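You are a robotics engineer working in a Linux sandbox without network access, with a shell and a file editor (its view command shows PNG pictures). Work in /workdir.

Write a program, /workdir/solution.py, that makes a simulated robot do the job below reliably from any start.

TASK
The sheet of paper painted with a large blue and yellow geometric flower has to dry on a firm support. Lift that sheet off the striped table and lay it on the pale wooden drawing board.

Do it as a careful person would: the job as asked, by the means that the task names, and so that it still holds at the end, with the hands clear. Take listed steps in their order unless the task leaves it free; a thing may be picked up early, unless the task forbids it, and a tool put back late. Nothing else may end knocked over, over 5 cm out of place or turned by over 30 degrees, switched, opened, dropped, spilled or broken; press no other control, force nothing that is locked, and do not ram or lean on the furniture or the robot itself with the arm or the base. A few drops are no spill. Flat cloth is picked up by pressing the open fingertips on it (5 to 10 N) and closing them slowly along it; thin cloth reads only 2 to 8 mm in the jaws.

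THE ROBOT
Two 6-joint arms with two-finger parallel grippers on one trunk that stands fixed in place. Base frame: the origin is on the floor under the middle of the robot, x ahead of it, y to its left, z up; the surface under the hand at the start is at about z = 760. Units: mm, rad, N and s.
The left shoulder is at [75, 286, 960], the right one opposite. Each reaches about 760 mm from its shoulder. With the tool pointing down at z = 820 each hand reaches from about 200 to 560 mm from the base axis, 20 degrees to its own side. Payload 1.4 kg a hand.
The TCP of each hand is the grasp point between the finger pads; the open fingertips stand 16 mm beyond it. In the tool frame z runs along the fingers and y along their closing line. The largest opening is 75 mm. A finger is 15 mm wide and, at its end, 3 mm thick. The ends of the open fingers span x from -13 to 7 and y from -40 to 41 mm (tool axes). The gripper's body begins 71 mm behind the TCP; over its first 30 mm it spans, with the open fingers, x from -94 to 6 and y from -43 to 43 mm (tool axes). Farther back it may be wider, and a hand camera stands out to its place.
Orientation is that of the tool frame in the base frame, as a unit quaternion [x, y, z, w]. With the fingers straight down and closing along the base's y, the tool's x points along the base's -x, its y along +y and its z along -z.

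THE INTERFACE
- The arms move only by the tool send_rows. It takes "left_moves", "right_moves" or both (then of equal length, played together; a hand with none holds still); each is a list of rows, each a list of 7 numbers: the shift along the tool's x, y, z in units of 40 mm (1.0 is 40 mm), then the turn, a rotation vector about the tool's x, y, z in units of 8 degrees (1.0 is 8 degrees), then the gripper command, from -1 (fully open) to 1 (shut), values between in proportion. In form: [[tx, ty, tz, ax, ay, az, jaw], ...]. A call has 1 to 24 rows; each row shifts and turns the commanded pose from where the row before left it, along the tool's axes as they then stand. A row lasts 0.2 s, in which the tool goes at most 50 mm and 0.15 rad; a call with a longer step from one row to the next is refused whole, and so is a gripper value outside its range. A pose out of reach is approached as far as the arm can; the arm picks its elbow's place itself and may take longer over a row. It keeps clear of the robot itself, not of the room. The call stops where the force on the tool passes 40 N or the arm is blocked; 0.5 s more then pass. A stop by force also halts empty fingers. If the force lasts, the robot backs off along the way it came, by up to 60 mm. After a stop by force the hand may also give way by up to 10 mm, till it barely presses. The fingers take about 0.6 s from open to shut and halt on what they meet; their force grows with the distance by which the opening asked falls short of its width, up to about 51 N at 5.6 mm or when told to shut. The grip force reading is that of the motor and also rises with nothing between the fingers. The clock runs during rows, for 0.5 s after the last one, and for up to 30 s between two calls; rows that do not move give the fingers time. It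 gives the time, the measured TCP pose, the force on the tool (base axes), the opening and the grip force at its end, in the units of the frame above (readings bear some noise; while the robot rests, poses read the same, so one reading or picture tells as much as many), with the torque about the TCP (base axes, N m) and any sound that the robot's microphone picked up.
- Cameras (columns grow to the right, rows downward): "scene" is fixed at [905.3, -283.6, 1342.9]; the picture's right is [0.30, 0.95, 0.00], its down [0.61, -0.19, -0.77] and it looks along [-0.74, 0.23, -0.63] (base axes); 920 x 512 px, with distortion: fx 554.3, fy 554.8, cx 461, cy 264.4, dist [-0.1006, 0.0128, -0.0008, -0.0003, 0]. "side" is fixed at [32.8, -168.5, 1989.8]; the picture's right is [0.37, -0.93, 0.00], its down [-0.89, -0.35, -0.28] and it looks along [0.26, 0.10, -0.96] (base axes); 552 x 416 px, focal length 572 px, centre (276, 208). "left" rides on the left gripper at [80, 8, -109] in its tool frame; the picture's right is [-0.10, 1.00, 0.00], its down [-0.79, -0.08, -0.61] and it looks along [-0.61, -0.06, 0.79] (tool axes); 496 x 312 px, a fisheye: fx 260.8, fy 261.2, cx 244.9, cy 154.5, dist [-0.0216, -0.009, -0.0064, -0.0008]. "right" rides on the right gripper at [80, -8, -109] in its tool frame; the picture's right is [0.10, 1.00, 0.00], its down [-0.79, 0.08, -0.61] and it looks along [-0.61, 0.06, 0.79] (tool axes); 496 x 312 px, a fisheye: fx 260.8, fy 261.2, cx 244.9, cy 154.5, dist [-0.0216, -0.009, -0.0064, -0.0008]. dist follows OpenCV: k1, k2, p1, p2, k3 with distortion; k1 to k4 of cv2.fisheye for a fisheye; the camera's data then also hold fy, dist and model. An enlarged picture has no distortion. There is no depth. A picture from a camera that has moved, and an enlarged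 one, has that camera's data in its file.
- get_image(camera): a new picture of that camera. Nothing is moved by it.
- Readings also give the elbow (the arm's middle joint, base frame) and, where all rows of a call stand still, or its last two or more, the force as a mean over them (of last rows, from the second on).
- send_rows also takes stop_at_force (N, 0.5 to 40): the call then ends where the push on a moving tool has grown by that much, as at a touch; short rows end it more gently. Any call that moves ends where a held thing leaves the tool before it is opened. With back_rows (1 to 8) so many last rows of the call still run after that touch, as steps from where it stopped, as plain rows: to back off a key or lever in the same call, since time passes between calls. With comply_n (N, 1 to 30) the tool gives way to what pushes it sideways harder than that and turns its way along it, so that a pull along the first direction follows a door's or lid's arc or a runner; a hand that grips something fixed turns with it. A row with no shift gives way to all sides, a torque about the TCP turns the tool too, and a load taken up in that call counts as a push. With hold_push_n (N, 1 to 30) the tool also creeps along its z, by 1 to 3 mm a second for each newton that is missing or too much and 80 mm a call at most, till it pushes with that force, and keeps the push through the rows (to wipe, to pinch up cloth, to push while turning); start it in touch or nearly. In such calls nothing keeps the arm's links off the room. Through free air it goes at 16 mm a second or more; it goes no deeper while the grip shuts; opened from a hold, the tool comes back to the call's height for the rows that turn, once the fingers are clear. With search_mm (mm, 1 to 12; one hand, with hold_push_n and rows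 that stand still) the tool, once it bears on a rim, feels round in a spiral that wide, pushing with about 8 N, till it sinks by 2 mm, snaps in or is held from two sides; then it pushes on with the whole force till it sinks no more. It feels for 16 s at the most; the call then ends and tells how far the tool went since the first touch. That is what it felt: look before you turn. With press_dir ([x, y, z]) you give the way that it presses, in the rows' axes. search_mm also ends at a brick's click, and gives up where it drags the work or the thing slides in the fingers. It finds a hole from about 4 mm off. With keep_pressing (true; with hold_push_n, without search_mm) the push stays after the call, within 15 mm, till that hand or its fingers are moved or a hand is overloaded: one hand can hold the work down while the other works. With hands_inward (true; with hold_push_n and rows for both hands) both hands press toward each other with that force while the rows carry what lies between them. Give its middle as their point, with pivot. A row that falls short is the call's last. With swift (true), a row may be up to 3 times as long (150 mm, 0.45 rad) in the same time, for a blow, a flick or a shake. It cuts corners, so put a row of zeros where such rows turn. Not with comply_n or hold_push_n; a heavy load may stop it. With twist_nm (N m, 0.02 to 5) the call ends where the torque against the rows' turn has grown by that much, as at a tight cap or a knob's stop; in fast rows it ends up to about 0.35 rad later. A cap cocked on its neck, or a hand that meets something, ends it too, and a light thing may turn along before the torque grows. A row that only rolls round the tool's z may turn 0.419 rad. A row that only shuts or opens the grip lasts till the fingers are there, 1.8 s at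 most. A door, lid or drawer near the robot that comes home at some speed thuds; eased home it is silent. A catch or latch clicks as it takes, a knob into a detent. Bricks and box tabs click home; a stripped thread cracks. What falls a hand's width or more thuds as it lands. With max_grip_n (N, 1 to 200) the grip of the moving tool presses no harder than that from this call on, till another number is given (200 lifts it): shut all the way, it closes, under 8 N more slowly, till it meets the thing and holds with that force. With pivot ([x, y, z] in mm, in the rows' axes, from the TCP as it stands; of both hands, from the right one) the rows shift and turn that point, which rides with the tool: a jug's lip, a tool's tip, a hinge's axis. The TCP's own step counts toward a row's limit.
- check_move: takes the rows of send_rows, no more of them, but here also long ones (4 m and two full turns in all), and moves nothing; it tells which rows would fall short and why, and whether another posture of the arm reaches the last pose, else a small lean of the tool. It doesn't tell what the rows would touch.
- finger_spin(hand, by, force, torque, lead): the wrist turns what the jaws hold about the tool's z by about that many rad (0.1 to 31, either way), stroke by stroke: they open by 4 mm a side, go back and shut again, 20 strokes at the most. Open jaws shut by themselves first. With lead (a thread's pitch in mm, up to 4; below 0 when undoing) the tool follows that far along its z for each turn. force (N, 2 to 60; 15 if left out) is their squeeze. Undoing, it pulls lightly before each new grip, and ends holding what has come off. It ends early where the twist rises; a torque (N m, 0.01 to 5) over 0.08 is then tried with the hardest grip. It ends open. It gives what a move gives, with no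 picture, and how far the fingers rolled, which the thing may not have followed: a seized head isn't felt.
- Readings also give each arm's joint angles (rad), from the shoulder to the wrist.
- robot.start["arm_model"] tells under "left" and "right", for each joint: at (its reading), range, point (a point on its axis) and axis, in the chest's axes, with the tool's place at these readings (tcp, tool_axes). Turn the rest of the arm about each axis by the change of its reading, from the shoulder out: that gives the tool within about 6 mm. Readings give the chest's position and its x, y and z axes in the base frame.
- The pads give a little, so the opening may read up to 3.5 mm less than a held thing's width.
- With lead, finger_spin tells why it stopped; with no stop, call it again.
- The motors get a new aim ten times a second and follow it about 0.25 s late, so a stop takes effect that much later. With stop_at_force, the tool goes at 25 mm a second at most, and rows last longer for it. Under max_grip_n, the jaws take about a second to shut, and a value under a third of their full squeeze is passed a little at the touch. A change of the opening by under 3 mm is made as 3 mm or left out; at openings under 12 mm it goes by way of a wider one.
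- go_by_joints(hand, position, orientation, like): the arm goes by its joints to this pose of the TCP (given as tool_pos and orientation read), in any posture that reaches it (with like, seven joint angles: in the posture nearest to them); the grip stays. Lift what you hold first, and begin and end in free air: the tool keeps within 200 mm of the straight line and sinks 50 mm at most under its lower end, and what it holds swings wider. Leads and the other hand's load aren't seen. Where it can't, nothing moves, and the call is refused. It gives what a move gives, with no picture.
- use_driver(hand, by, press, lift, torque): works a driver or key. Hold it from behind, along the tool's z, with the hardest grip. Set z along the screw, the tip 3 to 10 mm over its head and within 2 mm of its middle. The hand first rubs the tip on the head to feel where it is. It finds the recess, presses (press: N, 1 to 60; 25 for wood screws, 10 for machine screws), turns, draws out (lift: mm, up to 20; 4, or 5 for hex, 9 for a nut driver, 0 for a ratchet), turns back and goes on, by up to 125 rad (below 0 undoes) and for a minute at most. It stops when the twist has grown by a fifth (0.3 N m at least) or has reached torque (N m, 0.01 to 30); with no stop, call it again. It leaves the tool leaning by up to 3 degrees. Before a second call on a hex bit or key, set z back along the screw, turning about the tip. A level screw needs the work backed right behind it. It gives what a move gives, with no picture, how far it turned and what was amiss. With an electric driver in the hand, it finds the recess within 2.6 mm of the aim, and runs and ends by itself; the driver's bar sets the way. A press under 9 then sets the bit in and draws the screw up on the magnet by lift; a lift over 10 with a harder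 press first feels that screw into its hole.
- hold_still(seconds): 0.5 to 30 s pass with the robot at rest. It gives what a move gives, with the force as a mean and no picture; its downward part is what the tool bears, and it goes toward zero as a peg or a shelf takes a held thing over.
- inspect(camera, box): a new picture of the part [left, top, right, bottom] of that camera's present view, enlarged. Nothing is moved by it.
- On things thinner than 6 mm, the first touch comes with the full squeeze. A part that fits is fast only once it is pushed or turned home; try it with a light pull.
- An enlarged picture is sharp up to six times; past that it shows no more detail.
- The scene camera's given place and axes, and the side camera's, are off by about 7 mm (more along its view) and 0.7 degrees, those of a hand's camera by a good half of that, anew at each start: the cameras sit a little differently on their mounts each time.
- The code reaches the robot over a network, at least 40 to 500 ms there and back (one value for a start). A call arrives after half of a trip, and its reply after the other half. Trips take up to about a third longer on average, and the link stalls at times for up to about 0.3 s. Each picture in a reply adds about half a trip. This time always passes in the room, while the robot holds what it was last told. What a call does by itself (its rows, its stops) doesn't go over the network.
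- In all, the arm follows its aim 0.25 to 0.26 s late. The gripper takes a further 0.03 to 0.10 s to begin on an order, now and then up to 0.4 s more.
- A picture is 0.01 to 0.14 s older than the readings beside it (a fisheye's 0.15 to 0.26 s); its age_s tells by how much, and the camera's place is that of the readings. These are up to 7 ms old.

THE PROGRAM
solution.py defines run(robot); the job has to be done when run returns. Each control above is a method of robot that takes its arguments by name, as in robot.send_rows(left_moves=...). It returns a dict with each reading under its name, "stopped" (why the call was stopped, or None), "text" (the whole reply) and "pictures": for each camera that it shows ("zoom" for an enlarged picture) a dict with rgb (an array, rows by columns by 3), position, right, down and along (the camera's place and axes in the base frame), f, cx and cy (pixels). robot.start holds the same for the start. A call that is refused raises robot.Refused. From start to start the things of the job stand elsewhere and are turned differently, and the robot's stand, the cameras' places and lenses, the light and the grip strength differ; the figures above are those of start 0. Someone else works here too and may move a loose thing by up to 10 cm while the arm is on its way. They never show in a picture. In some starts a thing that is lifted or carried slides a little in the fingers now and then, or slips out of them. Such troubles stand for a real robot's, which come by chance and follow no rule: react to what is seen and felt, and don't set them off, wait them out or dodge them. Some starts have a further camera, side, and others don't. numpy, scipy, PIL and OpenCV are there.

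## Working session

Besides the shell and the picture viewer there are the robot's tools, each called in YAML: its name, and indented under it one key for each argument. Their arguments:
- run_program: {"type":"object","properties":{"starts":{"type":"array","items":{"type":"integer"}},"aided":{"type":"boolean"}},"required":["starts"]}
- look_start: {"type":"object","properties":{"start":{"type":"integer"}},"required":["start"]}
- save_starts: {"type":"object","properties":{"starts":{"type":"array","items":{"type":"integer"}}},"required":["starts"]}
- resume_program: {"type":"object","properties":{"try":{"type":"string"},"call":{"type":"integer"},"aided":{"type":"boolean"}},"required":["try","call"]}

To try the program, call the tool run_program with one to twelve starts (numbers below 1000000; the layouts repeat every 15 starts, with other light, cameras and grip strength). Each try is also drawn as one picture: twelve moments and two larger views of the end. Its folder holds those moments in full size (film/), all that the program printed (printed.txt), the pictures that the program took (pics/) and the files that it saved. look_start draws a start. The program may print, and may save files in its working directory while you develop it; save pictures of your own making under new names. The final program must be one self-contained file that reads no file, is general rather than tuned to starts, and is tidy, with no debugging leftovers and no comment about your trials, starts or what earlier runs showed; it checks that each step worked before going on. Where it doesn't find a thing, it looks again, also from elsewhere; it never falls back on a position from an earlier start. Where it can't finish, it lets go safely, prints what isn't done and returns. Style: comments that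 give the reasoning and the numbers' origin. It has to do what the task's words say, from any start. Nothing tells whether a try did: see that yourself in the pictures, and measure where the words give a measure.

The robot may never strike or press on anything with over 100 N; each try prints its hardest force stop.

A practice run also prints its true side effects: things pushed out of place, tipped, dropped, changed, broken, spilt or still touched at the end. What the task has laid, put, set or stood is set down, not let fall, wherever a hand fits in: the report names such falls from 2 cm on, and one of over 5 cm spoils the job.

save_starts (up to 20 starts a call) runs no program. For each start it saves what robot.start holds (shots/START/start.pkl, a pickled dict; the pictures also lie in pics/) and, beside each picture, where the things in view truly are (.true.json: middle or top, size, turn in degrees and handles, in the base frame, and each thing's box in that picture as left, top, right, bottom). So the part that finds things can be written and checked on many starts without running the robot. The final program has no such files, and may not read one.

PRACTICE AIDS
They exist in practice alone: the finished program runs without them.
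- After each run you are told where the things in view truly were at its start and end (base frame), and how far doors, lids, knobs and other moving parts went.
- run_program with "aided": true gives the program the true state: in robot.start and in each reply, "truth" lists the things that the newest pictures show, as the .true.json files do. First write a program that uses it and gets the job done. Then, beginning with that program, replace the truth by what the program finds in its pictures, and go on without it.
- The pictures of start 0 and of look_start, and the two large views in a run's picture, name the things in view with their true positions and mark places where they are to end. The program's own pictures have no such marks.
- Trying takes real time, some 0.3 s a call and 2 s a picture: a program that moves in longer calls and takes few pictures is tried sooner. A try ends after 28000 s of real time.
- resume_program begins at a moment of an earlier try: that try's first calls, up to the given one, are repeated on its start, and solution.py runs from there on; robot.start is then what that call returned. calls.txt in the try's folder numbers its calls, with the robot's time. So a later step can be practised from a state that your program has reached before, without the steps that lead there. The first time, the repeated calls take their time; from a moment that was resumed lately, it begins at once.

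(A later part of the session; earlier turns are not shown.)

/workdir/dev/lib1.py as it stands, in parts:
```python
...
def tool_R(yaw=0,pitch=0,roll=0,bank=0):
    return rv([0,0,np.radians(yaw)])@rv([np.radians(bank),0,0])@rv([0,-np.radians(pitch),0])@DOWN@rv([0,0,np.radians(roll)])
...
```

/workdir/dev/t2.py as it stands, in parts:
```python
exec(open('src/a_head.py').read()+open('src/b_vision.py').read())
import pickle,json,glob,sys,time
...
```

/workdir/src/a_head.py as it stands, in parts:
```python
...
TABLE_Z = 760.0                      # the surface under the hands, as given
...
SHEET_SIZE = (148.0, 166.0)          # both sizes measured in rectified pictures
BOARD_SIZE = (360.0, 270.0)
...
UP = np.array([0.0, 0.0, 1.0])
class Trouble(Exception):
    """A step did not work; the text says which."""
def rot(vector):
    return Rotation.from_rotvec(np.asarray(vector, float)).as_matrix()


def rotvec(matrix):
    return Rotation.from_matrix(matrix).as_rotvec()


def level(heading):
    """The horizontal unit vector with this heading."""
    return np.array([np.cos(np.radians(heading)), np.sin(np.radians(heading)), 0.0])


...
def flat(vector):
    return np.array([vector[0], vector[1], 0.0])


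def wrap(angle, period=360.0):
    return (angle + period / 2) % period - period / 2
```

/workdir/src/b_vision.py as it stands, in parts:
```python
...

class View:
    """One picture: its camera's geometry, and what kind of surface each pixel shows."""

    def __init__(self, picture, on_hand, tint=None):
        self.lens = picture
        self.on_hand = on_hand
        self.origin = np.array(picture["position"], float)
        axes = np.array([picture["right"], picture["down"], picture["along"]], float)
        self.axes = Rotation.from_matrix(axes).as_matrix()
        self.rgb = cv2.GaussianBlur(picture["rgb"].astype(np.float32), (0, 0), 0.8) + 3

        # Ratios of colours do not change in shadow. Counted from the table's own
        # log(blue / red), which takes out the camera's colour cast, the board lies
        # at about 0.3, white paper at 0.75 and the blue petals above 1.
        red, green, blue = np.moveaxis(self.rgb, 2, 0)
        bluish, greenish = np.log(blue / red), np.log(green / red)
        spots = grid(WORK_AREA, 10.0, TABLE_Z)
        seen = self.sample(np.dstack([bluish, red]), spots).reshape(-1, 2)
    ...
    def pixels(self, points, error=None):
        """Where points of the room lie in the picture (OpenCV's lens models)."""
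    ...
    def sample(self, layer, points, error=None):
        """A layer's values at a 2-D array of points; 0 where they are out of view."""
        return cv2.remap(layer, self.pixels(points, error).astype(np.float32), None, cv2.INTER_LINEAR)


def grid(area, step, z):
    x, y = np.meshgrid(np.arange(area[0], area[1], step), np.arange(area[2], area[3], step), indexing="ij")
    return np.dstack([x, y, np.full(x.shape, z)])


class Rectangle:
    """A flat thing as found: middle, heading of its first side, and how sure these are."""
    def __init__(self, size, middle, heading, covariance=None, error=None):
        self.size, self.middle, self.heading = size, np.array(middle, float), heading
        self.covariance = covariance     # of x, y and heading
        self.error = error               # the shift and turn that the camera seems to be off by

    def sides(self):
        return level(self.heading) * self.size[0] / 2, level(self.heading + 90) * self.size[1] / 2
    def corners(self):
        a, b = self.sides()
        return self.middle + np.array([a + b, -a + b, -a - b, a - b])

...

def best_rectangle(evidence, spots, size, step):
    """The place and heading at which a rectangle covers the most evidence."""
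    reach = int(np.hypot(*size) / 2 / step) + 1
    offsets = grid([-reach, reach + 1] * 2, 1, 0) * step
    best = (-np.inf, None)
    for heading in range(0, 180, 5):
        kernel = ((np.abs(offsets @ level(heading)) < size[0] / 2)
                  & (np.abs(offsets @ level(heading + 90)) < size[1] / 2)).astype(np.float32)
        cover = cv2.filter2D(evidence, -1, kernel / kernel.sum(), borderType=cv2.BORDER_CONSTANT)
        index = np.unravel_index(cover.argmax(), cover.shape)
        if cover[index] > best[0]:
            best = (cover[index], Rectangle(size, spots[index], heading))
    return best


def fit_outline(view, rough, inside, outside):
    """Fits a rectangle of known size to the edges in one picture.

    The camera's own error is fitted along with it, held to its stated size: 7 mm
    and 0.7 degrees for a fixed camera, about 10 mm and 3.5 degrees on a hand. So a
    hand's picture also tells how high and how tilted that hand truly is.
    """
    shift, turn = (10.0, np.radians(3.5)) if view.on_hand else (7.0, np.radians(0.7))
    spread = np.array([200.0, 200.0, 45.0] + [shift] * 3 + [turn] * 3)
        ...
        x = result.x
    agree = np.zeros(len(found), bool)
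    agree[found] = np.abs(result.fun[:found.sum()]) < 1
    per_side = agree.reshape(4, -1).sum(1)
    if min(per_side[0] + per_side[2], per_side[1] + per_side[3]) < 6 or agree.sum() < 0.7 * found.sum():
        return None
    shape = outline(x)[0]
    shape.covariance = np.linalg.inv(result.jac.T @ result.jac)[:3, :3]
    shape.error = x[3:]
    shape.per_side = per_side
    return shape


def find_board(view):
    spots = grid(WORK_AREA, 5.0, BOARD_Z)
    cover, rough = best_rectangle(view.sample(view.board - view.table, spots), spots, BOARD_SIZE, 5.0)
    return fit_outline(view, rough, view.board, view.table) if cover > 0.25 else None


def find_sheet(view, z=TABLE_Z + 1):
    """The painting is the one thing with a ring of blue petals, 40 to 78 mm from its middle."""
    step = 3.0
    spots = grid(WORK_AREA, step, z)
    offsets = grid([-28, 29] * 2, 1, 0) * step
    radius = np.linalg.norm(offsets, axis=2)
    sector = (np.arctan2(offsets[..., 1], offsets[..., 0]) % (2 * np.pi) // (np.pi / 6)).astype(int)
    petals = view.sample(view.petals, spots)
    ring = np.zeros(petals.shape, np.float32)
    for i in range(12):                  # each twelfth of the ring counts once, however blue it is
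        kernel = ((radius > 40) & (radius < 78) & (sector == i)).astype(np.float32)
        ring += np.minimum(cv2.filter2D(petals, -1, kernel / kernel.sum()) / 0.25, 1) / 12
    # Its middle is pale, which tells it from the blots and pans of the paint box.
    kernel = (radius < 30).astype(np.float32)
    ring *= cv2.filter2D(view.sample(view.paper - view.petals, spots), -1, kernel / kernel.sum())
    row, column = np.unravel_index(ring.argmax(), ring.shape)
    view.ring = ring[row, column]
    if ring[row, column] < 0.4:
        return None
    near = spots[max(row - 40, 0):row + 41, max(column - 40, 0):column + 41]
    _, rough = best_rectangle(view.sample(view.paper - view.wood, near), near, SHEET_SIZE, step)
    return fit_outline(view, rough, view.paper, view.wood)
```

View /workdir/dev/m.jpg

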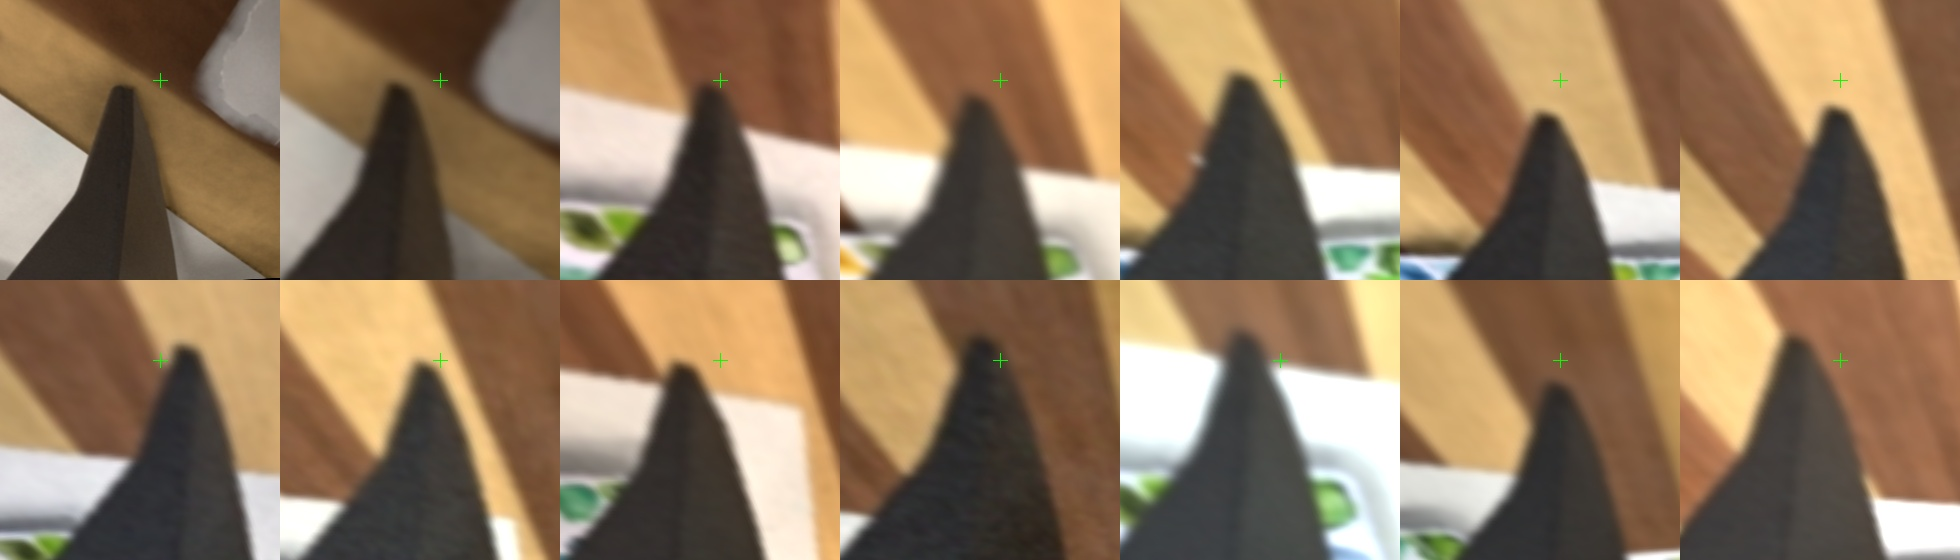

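```bash
cd /workdir; python3 - <<'EOF'
s=open('src/b_vision.py').read()
s=s.replace('''    def __init__(self, picture, on_hand, tint=None):
        self.lens = picture
        self.on_hand = on_hand
        self.origin = np.array(picture["position"], float)
        axes = np.array([picture["right"], picture["down"], picture["along"]], float)
        self.axes = Rotation.from_matrix(axes).as_matrix()
''','''    def __init__(self, picture, arm=None, tint=None):
        self.lens = picture
        self.on_hand = arm is not None
        self.origin = np.array(picture["position"], float)
        self.axes = Rotation.from_matrix([picture["right"], picture["down"], picture["along"]]).as_matrix()
        if self.on_hand:
            self.origin, self.axes = arm.true_camera(self.origin, self.axes)
''')
s=s.replace('''        self.error = error               # the shift and turn that the camera seems to be off by
''','''        self.error = error               # the shift and turn that the camera seems to be off by
        self.score = 0.0                 # how well it looks the part, 0 to 1
''')
s=s.replace('''    shape.error = x[3:]
    shape.per_side = per_side
''','''    shape.error, shape.score = x[3:], rough.score
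''')
s=s[:s.index('def best_rectangle')]+'''def best_rectangle(evidence, spots, size, step):
    """The place and heading at which a rectangle covers the most evidence."""
    reach = int(np.hypot(*size) / 2 / step) + 1
    offsets = grid([-reach, reach + 1] * 2, 1, 0) * step
    best = None
    for heading in range(0, 180, 5):
        kernel = ((np.abs(offsets @ level(heading)) < size[0] / 2)
                  & (np.abs(offsets @ level(heading + 90)) < size[1] / 2)).astype(np.float32)
        cover = cv2.filter2D(evidence, -1, kernel / kernel.sum(), borderType=cv2.BORDER_CONSTANT)
        index = np.unravel_index(cover.argmax(), cover.shape)
        if best is None or cover[index] > best.score:
            best = Rectangle(size, spots[index], heading)
            best.score = cover[index]
    return best


'''+s[s.index('def fit_outline'):]
s=s.replace('''    cover, rough = best_rectangle(view.sample(view.board - view.table, spots), spots, BOARD_SIZE, 5.0)
    return fit_outline(view, rough, view.board, view.table) if cover > 0.25 else None
''','''    rough = best_rectangle(view.sample(view.board - view.table, spots), spots, BOARD_SIZE, 5.0)
    return fit_outline(view, rough, view.board, view.table) if rough.score > 0.25 else None
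''')
s=s.replace('''    view.ring = ring[row, column]
    if ring[row, column] < 0.4:''','''    if ring[row, column] < 0.55:''')
s=s.replace('''    _, rough = best_rectangle(view.sample(view.paper - view.wood, near), near, SHEET_SIZE, step)
    return fit_outline(view, rough, view.paper, view.wood)
''','''    rough = best_rectangle(view.sample(view.paper - view.wood, near), near, SHEET_SIZE, step)
    rough.score = ring[row, column]
    return fit_outline(view, rough, view.paper, view.wood)


def combine(fits):
    """Averages those fits that agree with the most convincing one, each by its certainty."""
    best = max(fits, key=lambda fit: fit.score)
    weight, total = np.zeros((3, 3)), np.zeros(3)
    for fit in fits:
        offset = np.array([*(fit.middle - best.middle)[:2], wrap(fit.heading - best.heading, 180)])
        if np.hypot(*offset[:2]) < 60 and abs(offset[2]) < 15:
            weight += np.linalg.inv(fit.covariance)
            total += np.linalg.solve(fit.covariance, offset)
    x, y, turn = np.linalg.solve(weight, total)
    return Rectangle(best.size, best.middle + [x, y, 0], best.heading + turn, np.linalg.inv(weight))


def match_outline(view, layer, origin, plane, outline, reach, step=0.25):
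    """Slides an open outline over a plane to where a layer is high just inside it and low just outside.

    Gives the shift and the contrast reached there.
    """
    outline = np.array(outline, float)
    low, high = outline.min(0) - 3, outline.max(0) + 3
    inside, band = np.zeros((2, *np.round((high - low) / step).astype(int)), np.uint8)
    line = [np.round((outline - low) / step).astype(np.int32)[:, ::-1]]
    cv2.fillPoly(inside, line, 1)
    cv2.polylines(band, line, False, 1, int(4 / step))
    within, beyond = band * inside, band * (1 - inside)
    kernel = (within / within.sum() - beyond / beyond.sum()).astype(np.float32)
    area = (low[0] - reach, high[0] + reach, low[1] - reach, high[1] + reach)
    values = view.sample(layer, origin + grid(area, step, 0)[..., :2] @ plane)
    contrast = cv2.matchTemplate(values, kernel, cv2.TM_CCORR)
    index = np.unravel_index(contrast.argmax(), contrast.shape)
    return (np.array(index) * step - reach) @ plane, contrast[index]


# The lower finger as the hand's camera sees it, drawn on the finger's near face
# (tool x = 6.5): mm from the pad along y, and from the finger's end along z.
FINGER_OUTLINE = np.array([(-12, -38), (-7.1, -26), (-2.6, 0), (0, 0), (2, -11), (3.9, -28), (4.7, -38)])


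def finger_face(arm):
    position, axes = arm.pose()
    return position + axes @ [6.5, -arm.opening / 2, 16], axes.T[1:]


def find_finger(view, arm):
    """How far the dark finger appears from where it is, which is the error of the camera's mount."""
    red = np.log(view.rgb[..., 0])
    darker = np.tanh((cv2.GaussianBlur(red, (0, 0), 12) - red) / 0.08)
    shift, contrast = match_outline(view, darker, *finger_face(arm), FINGER_OUTLINE, 14)
    return shift if contrast > 0.6 else None


def find_corner(view, arm, near, heading, reach):
    """The point where two edges of the sheet meet, looked for in the level plane through near."""
    paper = 1 - 2 * view.wood
    origin, plane = finger_face(arm)
    cv2.fillPoly(paper, [view.pixels(origin + FINGER_OUTLINE @ plane).astype(np.int32)], 0)
    plane = np.array([level(heading - 45), level(heading + 45)])
    shift, contrast = match_outline(view, paper, near, plane, [(22, 0), (0, 0), (0, 22)], reach)
    return near + shift if contrast > 0.8 else None
''')
open('src/b_vision.py','w').write(s)
EOF
cat > src/c_arms.py <<'EOF'


# ---------------------------------------------------------------- moving

# The joints are springs with friction. Both sets of figures were measured by
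# comparing commanded and read joint angles, in free air and pressing on the table.
JOINT_STIFFNESS = np.array([80, 80, 80, 10, 10, 10]) * 1000.0     # N mm per rad
JOINT_FRICTION = np.array([6, 12, 10, 10, 8, 6]) / 1000.0         # rad of lag
ROW_TIME, ROW_SHIFT, ROW_TURN = 0.2, 40.0, 0.13                   # s; within 50 mm and 0.15 rad


class Arm:
    """One arm, used with its hand on its side, so that one finger lies under the other."""

    def __init__(self, rig, side, roll):
        self.rig, self.side, self.roll = rig, side, roll
        model = rig.state["arm_model"][side]
        chest = np.array(rig.state["chest position"])
        to_base = np.array(rig.state["chest axes"])
        limits = np.array(model["range"])
        self.free = limits[:, 1] > limits[:, 0]
        self.limits = limits[self.free]
        self.first_angles = np.array(model["at"])[self.free]
        self.pivots = chest + np.array(model["point"])[self.free] @ to_base
        self.hinges = np.array(model["axis"])[self.free] @ to_base
        self.first_position = chest + model["tcp"] @ to_base
        self.first_axes = Rotation.from_matrix((model["tool_axes"] @ to_base).T).as_matrix()
        self.aim = self.reading()        # rows count from the commanded pose, so it is kept track of
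        self.opening = 75.0
        # What pictures have shown the readings to be off by: the hand, and the camera on it.
        self.shift, self.tilt, self.mount = np.zeros(3), np.eye(3), np.zeros(3)

    def reading(self):
        state = self.rig.state
        return (np.array(state[self.side + "_tool_pos"], float),
                Rotation.from_quat(state[self.side + "_orientation"]).as_matrix())

    def pose(self):
        position, axes = self.reading()
        return position + self.shift, self.tilt @ axes

    def true_camera(self, origin, camera_axes):
        position, axes = self.reading()
        return position + self.shift + self.tilt @ (origin - position + axes @ self.mount), camera_axes @ self.tilt.T

    def correct(self, view, error):
        """Takes over the shift and turn that an outline fit found for this hand's camera."""
        turn = rot(error[3:])
        self.shift = view.origin + error[:3] + turn @ (self.pose()[0] - view.origin) - self.reading()[0]
        self.tilt = turn @ self.tilt

    def lever(self, opening):
        """The lower finger's lowest edge, in tool axes: the finger is 3 mm thick and ends at z = 16."""
        return np.array([1.5, -np.sign(self.roll) * (opening / 2 + 3), 16.0])

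    def tip(self):
        position, axes = self.pose()
        return position + axes @ self.lever(self.opening)

    def posture(self, heading, lean, skew=0.0):
        """Fingers leaning from the vertical to point along heading, then skewed in the plane of the pads."""
        turns = Rotation.from_euler("ZYZ", [heading, 180 - lean, self.roll], degrees=True)
        return turns.as_matrix() @ rot([0, -np.radians(skew), 0])

    def forward(self, angles):
        """The tool's position, axes and Jacobian at these joint angles."""
        turn, shift, pivots, hinges = np.eye(3), np.zeros(3), [], []
        for pivot, hinge, change in zip(self.pivots, self.hinges, angles - self.first_angles):
            pivots.append(turn @ pivot + shift)
            hinges.append(turn @ hinge)
            turn = turn @ rot(hinge * change)
            shift = pivots[-1] - turn @ pivot
        position = turn @ self.first_position + shift
        return position, turn @ self.first_axes, np.hstack([np.cross(hinges, position - pivots), hinges]).T

    def inverse(self, position, axes):
        """Joint angles for a pose, near the present ones; None where it is out of reach."""
        angles = np.array(self.rig.state[self.side + "_joint angles"])[self.free]
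        weight = np.array([1, 1, 1, 200, 200, 200.0])    # a radian counts as the hand's length
        for _ in range(80):
            at, turned, jacobian = self.forward(angles)
            miss = weight * np.concatenate([position - at, rotvec(axes @ turned.T)])
            if np.linalg.norm(miss) < 0.02:
                return angles
            jacobian = weight[:, None] * jacobian
            step = np.linalg.solve(jacobian.T @ jacobian + 25 * np.eye(6), jacobian.T @ miss)
            angles = np.clip(angles + step / max(1, np.abs(step).max() / 0.3), *self.limits.T)
        return None

    def angles_for(self, tip, axes, opening):
        return self.inverse(tip - axes @ self.lever(opening) - self.shift, self.tilt.T @ axes)

    def goal(self, tip, axes, opening=None, push=np.zeros(3)):
        """The command that brings the lower fingertip to rest at tip, bearing there with the force push.

        Each joint is sent past its angle by its friction and by what the load will bend it.
        """
        opening = self.opening if opening is None else opening
        now, then = self.inverse(*self.reading()), self.angles_for(tip, axes, opening)
        if now is None or then is None:
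            raise Trouble(f"the {self.side} hand cannot reach {np.round(tip)}")
        torque = self.forward(then)[2].T @ np.concatenate([push, np.cross(axes @ self.lever(opening), push)])
        sent = then + JOINT_FRICTION * np.clip((then - now) / 0.004, -1, 1) + torque / JOINT_STIFFNESS
        return (self, *self.forward(sent)[:2], opening)

    def grip(self, opening):
        """The command that moves the fingers alone."""
        return (self, *self.aim, opening)

    def rows(self, position, axes, opening, count):
        turn = rotvec(self.aim[1].T @ axes) / count
        rows = []
        for i in range(count):
            shift = (position - self.aim[0]) @ self.aim[1] @ rot(turn * i) / count
            jaws = self.opening + (opening - self.opening) * (i + 1) / count
            rows.append([float(x) for x in (*shift / 40, *turn / np.radians(8), 1 - 2 * jaws / 75)])
        return rows


class Rig:
    """The robot: its two arms, its cameras and its latest readings."""

    def __init__(self, robot):
        self.robot, self.state = robot, robot.start
        # Rolled this way, each hand has its camera on the side that faces the robot's middle.
        self.arms = {"right": Arm(self, "right", 90), "left": Arm(self, "left", -90)}
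        self.first_views = {camera: View(picture, self.arms.get(camera))
                            for camera, picture in robot.start["pictures"].items()}

    def look(self, camera, box=None):
        if box is None:
            self.state = self.robot.get_image(camera=camera)
        else:
            self.state = self.robot.inspect(camera=camera, box=box)
        picture = self.state["pictures"][camera if box is None else "zoom"]
        return View(picture, self.arms.get(camera), self.first_views[camera].tint)

    def move(self, *goals, seconds=ROW_TIME):
        """Takes the hands straight to their goals, together, in no less than this time."""
        count = round(seconds / ROW_TIME)
        for arm, position, axes, _ in goals:
            count = max(count, np.linalg.norm(position - arm.aim[0]) / ROW_SHIFT,
                        np.linalg.norm(rotvec(arm.aim[1].T @ axes)) / ROW_TURN)
        count = int(np.ceil(count))
        rows = {goal[0].side + "_moves": goal[0].rows(*goal[1:], count) for goal in goals}
        for arm, position, axes, opening in goals:
            arm.aim, arm.opening = (position, axes), opening
        for first in range(0, count, 24):
            self.state = self.robot.send_rows(**{name: part[first:first + 24] for name, part in rows.items()})
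            if self.state["stopped"]:
                for arm in self.arms.values():           # a stop makes the measured pose the commanded one
                    arm.aim = arm.reading()
                raise Trouble(self.state["stopped"])
EOF
cat > dev/t3.py <<'EOF'
exec(open('src/a_head.py').read()+open('src/b_vision.py').read()+open('src/c_arms.py').read())
import pickle,json
np.set_printoptions(suppress=True,precision=2,linewidth=200)
def load(run,name):
    p=json.load(open(f'runs/{run}/pics/{name}.json')); p['rgb']=cv2.imread(f'runs/{run}/pics/{name}.png')[...,::-1]; return p
class R: start=pickle.load(open('shots/7/start.pkl','rb'))
rig=Rig(R); A=rig.arms['right']; A.opening=50
L=pickle.load(open('runs/015_start7/log.pkl','rb'))
import glob
ims=[]
for f in sorted(glob.glob('runs/015_start7/pics/*zoom.json'))[1:]:
    n=f.split('/')[-1][:-5]; p=load('015_start7',n)
    rig.state=min([e[3] for e in L],key=lambda r:np.linalg.norm(np.array(r['right_tool_pos'])+Rotation.from_quat(r['right_orientation']).apply([80,-8,-109])-p['position']))
    v=View(p,A,rig.first_views['right'].tint)
    sh=find_finger(v,A); print(n,'finger',sh@A.pose()[1],end=' ')
    if not ims:
        A.mount=-sh@A.pose()[1]; v=View(p,A,rig.first_views['right'].tint)
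    d=level(48)
    c=find_corner(v,A,A.tip()+UP*2.5+d*6,48,22)
    im=np.clip(p['rgb']*1.6,0,255).astype(np.uint8)[...,::-1].copy()
    o,pl=finger_face(A); cv2.polylines(im,[v.pixels(o+FINGER_OUTLINE@pl).astype(np.int32)],False,(0,255,0))
    if c is not None:
        print('corner',(c-A.tip())@np.array([d,level(138)]).T)
        cv2.polylines(im,[v.pixels(np.array([c+22*level(3),c,c+22*level(93)])).astype(np.int32)],False,(0,0,255))
    else: print()
    ims.append(im)
while len(ims)%4: ims.append(ims[0]*0)
cv2.imwrite('dev/m.jpg',np.vstack([np.hstack(ims[i:i+4]) for i in range(0,len(ims),4)]))
print(A.posture(48,20)); exec(open('dev/lib1.py').read()); print(tool_R(48,20,90))
EOF
python3 dev/t3.py
```

```text
013_zoom finger [-0.   -3.25 -2.25] corner [8.3  5.13]
017_zoom finger [-0.   -0.25 -0.  ] corner [7.94 5.48]
019_zoom finger [-0.   -0.25  0.25] corner [5.29 4.95]
021_zoom finger [-0.   -0.    0.25] corner [4.59 4.6 ]
024_zoom finger [-0.   -0.25  0.5 ] corner [2.64 5.13]
026_zoom finger [-0.   -0.25  0.25] corner [2.82 5.3 ]
028_zoom finger [ 0.   -0.25 -0.25] corner [2.64 4.77]
031_zoom finger [-0.   -1.5   6.75] corner [2.11 4.24]
034_zoom finger [ 0.    0.25 -6.5 ] corner [2.82 1.77]
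036_zoom finger [-0.    0.5  -6.25] 
038_zoom finger [-0.    0.75 -6.5 ] 
041_zoom finger [ 0.   -1.75  4.75] 
043_zoom finger [-0.   -2.25  4.25] 
[[-0.74  0.63  0.23]
 [ 0.67  0.7   0.25]
 [-0.    0.34 -0.94]]
[[-0.74  0.63  0.23]
 [ 0.67  0.7   0.25]
 [-0.    0.34 -0.94]]
```

View /workdir/dev/m.jpg

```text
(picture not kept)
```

```bash
cd /workdir; python3 - <<'EOF'
s=open('src/b_vision.py').read()
s=s.replace('''    shift, contrast = match_outline(view, paper, near, plane, [(22, 0), (0, 0), (0, 22)], reach)
    return near + shift if contrast > 0.8 else None
''','''    shift, contrast = match_outline(view, paper, near, plane, [(22, 0), (0, 0), (0, 22)], reach)
    if contrast < 0.8:
        return None
    # A corner may be worn lopsided; what counts is the middle of its first few millimetres.
    offsets = grid((2.5, 5, -9, 9.1), 0.25, 0)[..., :2]
    covered = view.sample(paper, near + shift + offsets @ [level(heading), level(heading + 90)]) > 0
    return near + shift + level(heading + 90) * (offsets[covered, 1].mean() if covered.any() else 0)
''')
open('src/b_vision.py','w').write(s)
EOF
cat > src/d_job.py <<'EOF'


# ---------------------------------------------------------------- the job

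OPEN = 50.0
UPRIGHT, RAMP, SKEW = 20.0, 54.0, 15.0
CORNER_HEIGHT = 2.5
HOLD_DISTANCE, HOLD_FORCE, DRAG_FORCE = 135.0, 4.0, 1.2
CLOSE_UP = [135, 80, 245, 170]


class Job:
    def __init__(self, robot):
        self.rig = Rig(robot)
        self.taker, self.helper = self.rig.arms["right"], self.rig.arms["left"]

    def survey(self, find, views=None):
        views = views or {camera: self.rig.look(camera) for camera in self.rig.first_views}
        fits = {camera: find(view) for camera, view in views.items()}
        fits = {camera: fit for camera, fit in fits.items() if fit}
        return views, fits

    def choose_corner(self, sheet):
        options = [(corner, sheet.heading + 225 + 90 * i) for i, corner in enumerate(sheet.corners())]
        corner, heading = min(options, key=lambda option: abs(wrap(option[1] - 55)))
        return flat(corner) + UP * TABLE_Z, wrap(heading)

    def approach(self, sheet):
        rig, taker, helper = self.rig, self.taker, self.helper
        for _ in range(4):
            corner, heading = self.choose_corner(sheet)
            ahead = level(heading)
            standby = corner + ahead * HOLD_DISTANCE + level(heading + 90) * 110 + UP * 130
            rig.move(taker.goal(corner - ahead * 10 + UP * 50, taker.posture(heading, UPRIGHT), OPEN),
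                     helper.goal(standby, helper.posture(heading - 90, 45), 16))
            close_up = rig.look("right", CLOSE_UP)
            off = find_finger(close_up, taker)
            print("finger", off)
            if off is not None:
                taker.mount -= off @ taker.pose()[1]
            views, fits = self.survey(find_sheet)
            for camera, fit in fits.items():
                print(camera, fit.middle, fit.heading, fit.score, fit.error[:3], np.degrees(fit.error[3:]))
            if not fits:
                raise Trouble("the painting is not to be seen")
            before, sheet = sheet, combine(list(fits.values()))
            if "right" in fits and np.linalg.norm(sheet.middle - before.middle) < 25:
                taker.correct(views["right"], fits["right"].error)
                return sheet, fits["right"]
        raise Trouble("the right hand gets no clear view of the painting")

    def pin(self, sheet):
        corner, heading = self.choose_corner(sheet)
        helper = self.helper
        spot, axes = corner + level(heading) * HOLD_DISTANCE, helper.posture(heading - 90, 45)
        self.rig.move(helper.goal(spot + UP * 25, axes))
        self.rig.move(helper.goal(spot + UP * 2, axes, push=-UP * HOLD_FORCE), seconds=1.4)
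        self.pinned = helper.tip(), helper.pose()[1]
        self.rig.move(self.drag(-level(heading) * 3), seconds=0.6)

    def drag(self, shift):
        self.pinned = self.pinned[0] + shift, self.pinned[1]
        return self.helper.goal(*self.pinned, push=shift / np.linalg.norm(shift) * DRAG_FORCE - UP * HOLD_FORCE)

    def corner_offset(self, heading, height, reach=18):
        taker = self.taker
        view = self.rig.look("right", CLOSE_UP)
        tip = taker.tip()
        corner = find_corner(view, taker, tip + level(heading) * 8 + UP * (CORNER_HEIGHT - height), heading, reach)
        if corner is None:
            return None
        offset = np.array([level(heading), level(heading + 90)]) @ (corner - tip) - [2.7, -1]
        print("corner", offset, "height", tip[2] - TABLE_Z)
        return offset

    def set_fingertip(self, corner, heading):
        rig, taker = self.rig, self.taker
        axes, plane = taker.posture(heading, UPRIGHT), np.array([level(heading), level(heading + 90)])
        spot, table = corner - plane[0] * 12, TABLE_Z
        for _ in range(4):
            rig.move(taker.goal(flat(spot) + UP * (table + 9), axes), seconds=1.0)
            offset = self.corner_offset(heading, taker.tip()[2] - table)
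            if offset is None:
                raise Trouble("the corner is not where it was")
            spot = taker.tip() + (offset - [6, 0]) @ plane
            for depth in (7, 12, 17):
                rig.move(taker.goal(flat(spot) + UP * (table - depth), axes), seconds=0.8)
                if taker.tip()[2] > table - depth + 4.5:
                    break
            else:
                raise Trouble("the fingertip does not meet the table")
            table = taker.tip()[2]
            offset = self.corner_offset(heading, 0)
            if offset is not None and 1.5 < offset[0] < 11 and abs(offset[1]) < 3:
                return offset
        raise Trouble("the fingertip does not come to rest before the corner")

    def feed_to_pad(self, heading, offset):
        plane = np.array([level(heading), level(heading + 90)])
        for _ in range(8):
            gap, side = offset
            self.rig.move(self.drag(-np.array([min(gap + 1, 3.5), 0.6 * side]) @ plane), seconds=0.6)
            offset = self.corner_offset(heading, 0)
            if offset is None:
                break
            if offset[0] < 0.8:
                return
        raise Trouble("the corner does not reach the pad")

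    def scoop(self, heading):
        rig, taker = self.rig, self.taker
        tip, ahead = taker.tip(), level(heading)
        rig.move(self.drag(-ahead * 1.5), seconds=0.4)
        self.corner_offset(heading, 0)
        for part in (1 / 3, 2 / 3, 1):
            axes = taker.posture(heading, UPRIGHT + (RAMP - UPRIGHT) * part, SKEW * part)
            rig.move(taker.goal(tip, axes, push=-UP * 2.5), self.drag(-ahead), seconds=1.2)
            self.corner_offset(heading, 0)
        for step in (5, 5):
            rig.move(self.drag(-ahead * step), seconds=0.6)
            self.corner_offset(heading, 0)
        rig.move(taker.goal(tip + ahead * 16 + UP * 22, axes, 14), seconds=1.4)
        rig.look("right")
        rig.move(taker.grip(0), seconds=0.8)
        rig.look("right")
        rig.move(self.helper.goal(self.pinned[0] + ahead * 5 + UP * 25, self.pinned[1]), seconds=0.8)
        rig.move(self.helper.goal(self.pinned[0] + level(heading + 90) * 170 + UP * 200, self.pinned[1]))

    def lift(self, heading):
        rig, taker = self.rig, self.taker
        tip = taker.tip()
        rig.look("scene", [120, 200, 450, 510])
        for up, lean in ((50, 50), (110, 40), (200, 30)):
            rig.move(taker.goal(tip + UP * up, taker.posture(heading, lean, SKEW)), seconds=1.0)
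            rig.look("scene", [120, 150, 450, 510])
            rig.look("right")

    def do(self):
        _, fits = self.survey(find_sheet, self.rig.first_views)
        sheet, seen = self.approach(combine(list(fits.values())))
        self.pin(sheet)
        corner, heading = self.choose_corner(seen)
        self.feed_to_pad(heading, self.set_fingertip(corner, heading))
        self.scoop(heading)
        self.lift(heading)


def run(robot):
    Job(robot).do()
EOF
cat > dev/harness.py <<'EOF'


# ---- development harness
import pickle, traceback
np.set_printoptions(suppress=True, precision=1, linewidth=200)
class Recorder:
    def __init__(s, robot, replay=None, upto=0):
        s.robot, s.log, s.replay, s.upto = robot, [], replay, upto
        s.start = replay[0][2] if replay else robot.start
        s.Refused = getattr(robot, 'Refused', RuntimeError)
        s.log.append(('start', {}, dict(s.start)))
    def __getattr__(s, name):
        def call(**k):
            n = len(s.log)
            if s.replay and n <= s.upto:
                if n >= len(s.replay): raise SystemExit('end of record')
                assert s.replay[n][0] == name, (n, name, s.replay[n][0])
                r = s.replay[n][2]
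                if name == 'send_rows':
                    for key in k:
                        old = s.replay[n][1].get(key)
                        if key.endswith('moves') and (old is None or np.shape(old) != np.shape(k[key]) or np.abs(np.array(old) - k[key]).max() > 1e-3): print('   (replayed call differs)')
                    k = s.replay[n][1]
            else:
                r = getattr(s.robot, name)(**k)
            s.log.append((name, k, dict(r)))
            out = '[%d] %.1f %s' % (n, r['clock'], name if name != 'send_rows' else '')
            if name == 'send_rows':
                for side in ('right', 'left'):
                    if side + '_moves' in k: out += ' %s %s F%s w %.1f/%.0f' % (side[0].upper(), np.array(r[side + '_tool_pos']), np.array(r[side + '_ft_force']), r[side + '_grip_width'], r[side + '_gripper_force'])
                out += ' ' + str(r['stopped'] or '') + ''.join(' %s: %s' % (a, v) for a, v in r.items() if 'reach' in a or 'sound' in a)
            else:
                out += ' ' + str(k.get('camera', ''))
                for t in r.get('truth') or []:
                    if t['name'] == 'flower painting': out += ' TRUE %s %s top %d open %s' % (np.array(t['centre']).astype(int), ' '.join(str(np.array(c).astype(int)) for c in t['own_corners']), t['top_z'], t['lies_open'])
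            print(out)
            return r
        return call
_run = run
def run(robot):
    replay = pickle.load(open(REPLAY[0], 'rb')) if REPLAY else None
    rec = Recorder(robot, replay, REPLAY[1] if REPLAY else 0)
    try: _run(rec)
    except Exception: traceback.print_exc(file=__import__('sys').stdout)
    finally:
        if robot is not None: pickle.dump(rec.log, open('rec.pkl', 'wb'))
EOF
cat > dev/build.sh <<'EOF'
#!/bin/bash
# build.sh [final | run call]
cd /workdir
cat src/a_head.py src/b_vision.py src/c_arms.py src/d_job.py > solution.py
if [ "$1" != final ]; then
  cat dev/harness.py >> solution.py
  if [ -n "$1" ]; then echo "REPLAY = ('/workdir/runs/$1/rec.pkl', $2)" >> solution.py; else echo "REPLAY = None" >> solution.py; fi
fi
python3 -m py_compile solution.py
EOF
cat > dev/replay.py <<'EOF'
import sys
src=''.join(open('/workdir/src/'+f).read() for f in ('a_head.py','b_vision.py','c_arms.py','d_job.py'))+open('/workdir/dev/harness.py').read()
exec(src); REPLAY=('/workdir/runs/%s/rec.pkl'%sys.argv[1],10**6); run(None)
EOF
chmod +x dev/build.sh; dev/build.sh; echo "import os; print('sees workdir', os.path.exists('/workdir/runs/015_start7/log.pkl'), os.getcwd())" >> solution.py
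```

```text
(no output)
```

run_program:
  starts: [7]
  aided: true

```text
start 7: the program ran to its end; ended at 4 s after 2 calls; force stops 0; side effects: none; picture: runs/016_start7/film.png
truly, at the start (base frame, mm): flower painting middle [543.0, -70.0, 761.0], its own corners [[464.0, 12.0, 762.0], [475.0, -156.0, 763.0], [620.0, -150.0, 762.0], [614.0, 15.0, 762.0]], 0% lying open; drawing board middle [306.0, 122.0, 763.0], turned 88.0 degrees; paper towel middle [470.0, -245.0, 760.0], its own corners [[417.0, -164.0, 761.0], [390.0, -301.0, 760.0], [523.0, -327.0, 760.0], [549.0, -189.0, 761.0]], 0% lying open; mixing flap middle [490.0, -315.0, 772.0], turned to 180.0 degrees (shut 0.0, open 180.0); bronze pan middle [561.0, -225.0, 767.0], turned -90.0 degrees; copper pan middle [561.0, -241.0, 767.0], turned -90.0 degrees; deep gold pan middle [561.0, -257.0, 767.0], turned -90.0 degrees; olive pan middle [583.0, -225.0, 767.0], turned -90.0 degrees; pearl pink pan middle [561.0, -273.0, 767.0], turned -90.0 degrees; sap green pan middle [583.0, -241.0, 767.0], turned -90.0 degrees; pale gold pan middle [561.0, -289.0, 767.0], turned -90.0 degrees; forest green pan middle [583.0, -257.0, 767.0], turned -90.0 degrees; indigo pan middle [583.0, -273.0, 767.0], turned -90.0 degrees; bright gold pan middle [561.0, -305.0, 767.0], turned -90.0 degrees; black pan middle [612.0, -225.0, 767.0], turned -90.0 degrees; viridian pan middle [583.0, -289.0, 767.0], turned -90.0 degrees
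truly, at the end (base frame, mm): flower painting middle [543.0, -70.0, 761.0], its own corners [[464.0, 12.0, 762.0], [475.0, -156.0, 763.0], [620.0, -150.0, 762.0], [614.0, 15.0, 762.0]], 0% lying open; drawing board middle [306.0, 122.0, 763.0], turned 88.0 degrees; paper towel middle [470.0, -245.0, 760.0], its own corners [[417.0, -164.0, 761.0], [390.0, -301.0, 760.0], [523.0, -327.0, 760.0], [549.0, -189.0, 761.0]], 0% lying open; bronze pan middle [561.0, -225.0, 767.0], turned -90.0 degrees; copper pan middle [561.0, -241.0, 767.0], turned -90.0 degrees; olive pan middle [583.0, -225.0, 767.0], turned -90.0 degrees; deep gold pan middle [561.0, -257.0, 767.0], turned -90.0 degrees; sap green pan middle [583.0, -241.0, 767.0], turned -90.0 degrees; pearl pink pan middle [561.0, -273.0, 767.0], turned -90.0 degrees; forest green pan middle [583.0, -257.0, 767.0], turned -90.0 degrees; mixing flap middle [490.0, -315.0, 772.0], turned to 180.0 degrees (shut 0.0, open 180.0); black pan middle [612.0, -225.0, 767.0], turned -90.0 degrees; pale gold pan middle [561.0, -289.0, 767.0], turned -90.0 degrees; indigo pan middle [583.0, -273.0, 767.0], turned -90.0 degrees; empty pan middle [612.0, -241.0, 767.0], turned -90.0 degrees; bright gold pan middle [561.0, -305.0, 767.0], turned -90.0 degrees
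truly, parts that move: mixing flap turns from 0 (shut) to 180 (open) degrees: 180 at the start, 180 to 180 on the way, 180 at the end
sees workdir True /workdir/runs/016_start7
[1] 3.4  R [ 464.7 -155.7  830.7] F[-3.8 -1.1  0.8] w 50.2/0 L [472.7  19.1 908.3] F[0.6 0.5 3.8] w 16.0/0 
Traceback (most recent call last):
  File "solution.py", line 649, in run
    try: _run(rec)
         ~~~~^^^^^
  File "solution.py", line 606, in run
    Job(robot).do()
    ~~~~~~~~~~~~~^^
  File "solution.py", line 597, in do
    sheet, seen = self.approach(combine(list(fits.values())))
                  ~~~~~~~~~~~~~^^^^^^^^^^^^^^^^^^^^^^^^^^^^^^
  File "solution.py", line 493, in approach
    close_up = rig.look("right", CLOSE_UP)
  File "solution.py", line 438, in look
    self.state = self.robot.inspect(camera=camera, box=box)
                 ~~~~~~~~~~~~~~~~~~^^^^^^^^^^^^^^^^^^^^^^^^
  File "solution.py", line 633, in call
    out = '[%d] %.1f %s' % (n, r['clock'], name if name != 'send_rows' else '')
                               ~^^^^^^^^^
KeyError: 'clock'
```

```bash
cd /workdir; cat runs/015_start7/pics/014_right.json; echo; python3 -c "
import pickle
L=pickle.load(open('runs/016_start7/rec.pkl','rb')); print(L[-1][2].keys(), L[-1][2]['text'][:600])"
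python3 - <<'EOF'
s=open('/workdir/src/c_arms.py').read()
s=s.replace('''        # What pictures have shown the readings to be off by: the hand, and the camera on it.
        self.shift, self.tilt, self.mount = np.zeros(3), np.eye(3), np.zeros(3)
''','''        self.shift, self.tilt = np.zeros(3), np.eye(3)    # what pictures have shown the readings to be off by
        picture = rig.state["pictures"][side]
        position, axes = self.aim
        self.camera_at = (picture["position"] - position) @ axes      # both in tool axes
        self.camera_axes = camera_axes(picture) @ axes
''')
s=s.replace('''    def true_camera(self, origin, camera_axes):
        position, axes = self.reading()
        return position + self.shift + self.tilt @ (origin - position + axes @ self.mount), camera_axes @ self.tilt.T
''','''    def camera(self):
        position, axes = self.pose()
        return position + axes @ self.camera_at, self.camera_axes @ axes.T
''')
s=s.replace('''            self.state = self.robot.get_image(camera=camera)
        else:
            self.state = self.robot.inspect(camera=camera, box=box)
        picture = self.state["pictures"][camera if box is None else "zoom"]
''','''            picture = self.robot.get_image(camera=camera)["pictures"][camera]
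        else:
            picture = self.robot.inspect(camera=camera, box=box)["pictures"]["zoom"]
''')
open('/workdir/src/c_arms.py','w').write(s)
s=open('/workdir/src/b_vision.py').read()
s=s.replace('''        self.origin = np.array(picture["position"], float)
        self.axes = Rotation.from_matrix([picture["right"], picture["down"], picture["along"]]).as_matrix()
        if self.on_hand:
            self.origin, self.axes = arm.true_camera(self.origin, self.axes)
''','''        self.origin, self.axes = arm.camera() if arm else (np.array(picture["position"]), camera_axes(picture))
''')
s=s.replace('''class View:''','''def camera_axes(picture):
    return Rotation.from_matrix([picture["right"], picture["down"], picture["along"]]).as_matrix()


class View:''')
open('/workdir/src/b_vision.py','w').write(s)
s=open('/workdir/src/d_job.py').read()
s=s.replace('taker.mount -=','taker.camera_at -=')
open('/workdir/src/d_job.py','w').write(s)
s=open('/workdir/dev/harness.py').read()
s=s.replace("r['clock'], name","r.get('clock', 0), name")
open('/workdir/dev/harness.py','w').write(s)
EOF
dev/build.sh
```

```text
{"position": [389.7, -135.1, 886.0], "right": [0.5004, 0.7698, 0.3962], "down": [0.4841, -0.6282, 0.609], "along": [0.7177, -0.113, -0.6871], "f": 260.8, "cx": 244.9, "cy": 154.5, "fy": 261.2, "dist": [-0.0216, -0.009, -0.0064, -0.0008], "model": "fisheye", "age_s": 0.243}
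dict_keys(['stopped', 'text', '4.08 times; it has an f, cx and cy of its own', 'truth', 'pictures']) 4.08 times; it has an f, cx and cy of its own
```

run_program:
  starts: [7]
  aided: true

```text
start 7: the program ran to its end; ended at 68 s after 55 calls; force stops 0; side effects: painting is still touched; picture: runs/017_start7/film.png
truly, at the start (base frame, mm): flower painting middle [543.0, -70.0, 761.0], its own corners [[464.0, 12.0, 762.0], [475.0, -156.0, 763.0], [620.0, -150.0, 762.0], [614.0, 15.0, 762.0]], 0% lying open; drawing board middle [306.0, 122.0, 763.0], turned 88.0 degrees; paper towel middle [470.0, -245.0, 760.0], its own corners [[417.0, -164.0, 761.0], [390.0, -301.0, 760.0], [523.0, -327.0, 760.0], [549.0, -189.0, 761.0]], 0% lying open; mixing flap middle [490.0, -315.0, 772.0], turned to 180.0 degrees (shut 0.0, open 180.0); bronze pan middle [561.0, -225.0, 767.0], turned -90.0 degrees; copper pan middle [561.0, -241.0, 767.0], turned -90.0 degrees; deep gold pan middle [561.0, -257.0, 767.0], turned -90.0 degrees; olive pan middle [583.0, -225.0, 767.0], turned -90.0 degrees; pearl pink pan middle [561.0, -273.0, 767.0], turned -90.0 degrees; sap green pan middle [583.0, -241.0, 767.0], turned -90.0 degrees; pale gold pan middle [561.0, -289.0, 767.0], turned -90.0 degrees; forest green pan middle [583.0, -257.0, 767.0], turned -90.0 degrees; indigo pan middle [583.0, -273.0, 767.0], turned -90.0 degrees; bright gold pan middle [561.0, -305.0, 767.0], turned -90.0 degrees; black pan middle [612.0, -225.0, 767.0], turned -90.0 degrees; viridian pan middle [583.0, -289.0, 767.0], turned -90.0 degrees
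truly, at the end (base frame, mm): flower painting middle [504.0, -118.0, 921.0], its own corners [[425.0, -36.0, 916.0], [475.0, -161.0, 1018.0], [583.0, -196.0, 927.0], [534.0, -78.0, 822.0]], 0% lying open; drawing board middle [306.0, 122.0, 763.0], turned 88.0 degrees; paper towel middle [470.0, -245.0, 760.0], its own corners [[417.0, -164.0, 761.0], [390.0, -301.0, 760.0], [523.0, -327.0, 760.0], [549.0, -189.0, 761.0]], 0% lying open; bronze pan middle [561.0, -225.0, 767.0], turned -90.0 degrees; copper pan middle [561.0, -241.0, 767.0], turned -90.0 degrees; olive pan middle [583.0, -225.0, 767.0], turned -90.0 degrees; deep gold pan middle [561.0, -257.0, 767.0], turned -90.0 degrees; sap green pan middle [583.0, -241.0, 767.0], turned -90.0 degrees; pearl pink pan middle [561.0, -273.0, 767.0], turned -90.0 degrees; forest green pan middle [583.0, -257.0, 767.0], turned -90.0 degrees; black pan middle [612.0, -225.0, 767.0], turned -90.0 degrees; mixing flap middle [490.0, -315.0, 772.0], turned to 180.0 degrees (shut 0.0, open 180.0); indigo pan middle [583.0, -273.0, 767.0], turned -90.0 degrees; pale gold pan middle [561.0, -289.0, 767.0], turned -90.0 degrees; empty pan middle [612.0, -241.0, 767.0], turned -90.0 degrees; empty pan middle [612.0, -257.0, 767.0], turned -90.0 degrees
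truly, parts that move: mixing flap turns from 0 (shut) to 180 (open) degrees: 180 at the start, 180 to 180 on the way, 180 at the end
] height 8.56873844643917
[32] 40.5  R [ 473.3 -155.1  801.3] F[ 0.9 -1.1  4. ] w 50.2/0 L [546.9 -67.8 783.5] F[-3.3  3.3  5.1] w 15.7/0 
[33] 0.0 inspect right TRUE [541 -84 761] [465   1 762] [ 471 -168  769] [ 616 -166  762] [615  -1 762] top 769 open 0.0
corner [-0.9 -5.2] height 10.667653789074734
[34] 43.2  R [ 465.3 -159.8  803. ] F[-6.4 -5.7 14.5] w 49.9/0 L [546.9 -68.1 783.4] F[ 2.9 -1.1  4.1] w 15.7/0 
[35] 0.0 inspect right TRUE [541 -84 761] [465   0 762] [ 470 -169  768] [ 615 -167  762] [615  -2 762] top 768 open 0.0
corner [-0.9 -5.3] height 11.125902558822872
[36] 45.4  L [544.1 -71.1 783.6] F[5.6 0.  2.8] w 15.7/0 
[37] 0.0 inspect right TRUE [538 -87 761] [462  -3 762] [ 468 -172  770] [ 613 -170  761] [612  -4 762] top 770 open 0.0
[38] 47.5  L [541.7 -73.9 783.3] F[ 4.1 -0.4  4.1] w 15.7/0 
[39] 0.0 inspect right TRUE [536 -90 762] [460  -6 762] [ 467 -174  772] [ 611 -172  761] [610  -7 762] top 772 open 0.0
[40] 50.4  R [ 473.2 -151.8  799.7] F[-1.  -1.1  0.3] w 14.4/0 
[41] 0.0 get_image right TRUE [536 -90 765] [458  -8 763] [ 471 -173  793] [ 612 -172  762] [608  -7 762] top 793 open 0.0
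[42] 52.8  R [ 473.4 -151.3  799.9] F[-0.7 -0.4 -0.5] w 1.6/56 
[43] 0.0 get_image right TRUE [536 -91 765] [458  -8 763] [ 474 -170  800] [ 611 -172  761] [608  -7 762] top 800 open 0.0
[44] 55.1  L [543.2 -70.4 805.4] F[ 5.8 -4.2 -3.7] w 16.0/0 
[45] 57.4  L [411.9  39.  982.3] F[ 3.6 -2.1  0.4] w 16.0/0 
[46] 0.0 inspect scene TRUE [536 -90 765] [457  -8 762] [ 475 -170  800] [ 612 -171  762] [607  -6 762] top 800 open 0.0
[47] 59.9  R [ 473.8 -149.5  852.2] F[-1.1 -0.3 -3. ] w 1.6/56 
[48] 0.0 inspect scene TRUE [530 -94 795] [449 -13 789] [ 474 -167  853] [ 607 -174  796] [596 -13 760] top 853 open 0.0
[49] 0.0 get_image right TRUE [530 -94 795] [449 -13 789] [ 474 -167  853] [ 607 -174  796] [596 -13 760] top 853 open 0.0
[50] 63.1  R [ 475.6 -148.1  912.8] F[-0.3  0.4 -3. ] w 1.6/56 
[51] 0.0 inspect scene TRUE [ 518 -105  835] [438 -24 832] [ 475 -165  917] [ 595 -185  838] [568 -42 760] top 917 open 0.0
[52] 0.0 get_image right TRUE [ 518 -105  835] [438 -24 832] [ 475 -165  918] [ 595 -185  838] [568 -42 760] top 918 open 0.0
[53] 66.2  R [ 476.2 -146.2 1009.3] F[-1.9 -0.9 -1.9] w 1.6/56 
[54] 0.0 inspect scene TRUE [ 504 -118  921] [425 -36 916] [ 475 -161 1018] [ 583 -196  927] [534 -78 822] top 1018 open 0.0
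[55] 0.0 get_image right TRUE [ 504 -118  921] [425 -36 916] [ 475 -161 1018] [ 583 -196  927] [535 -78 822] top 1018 open 0.0
```

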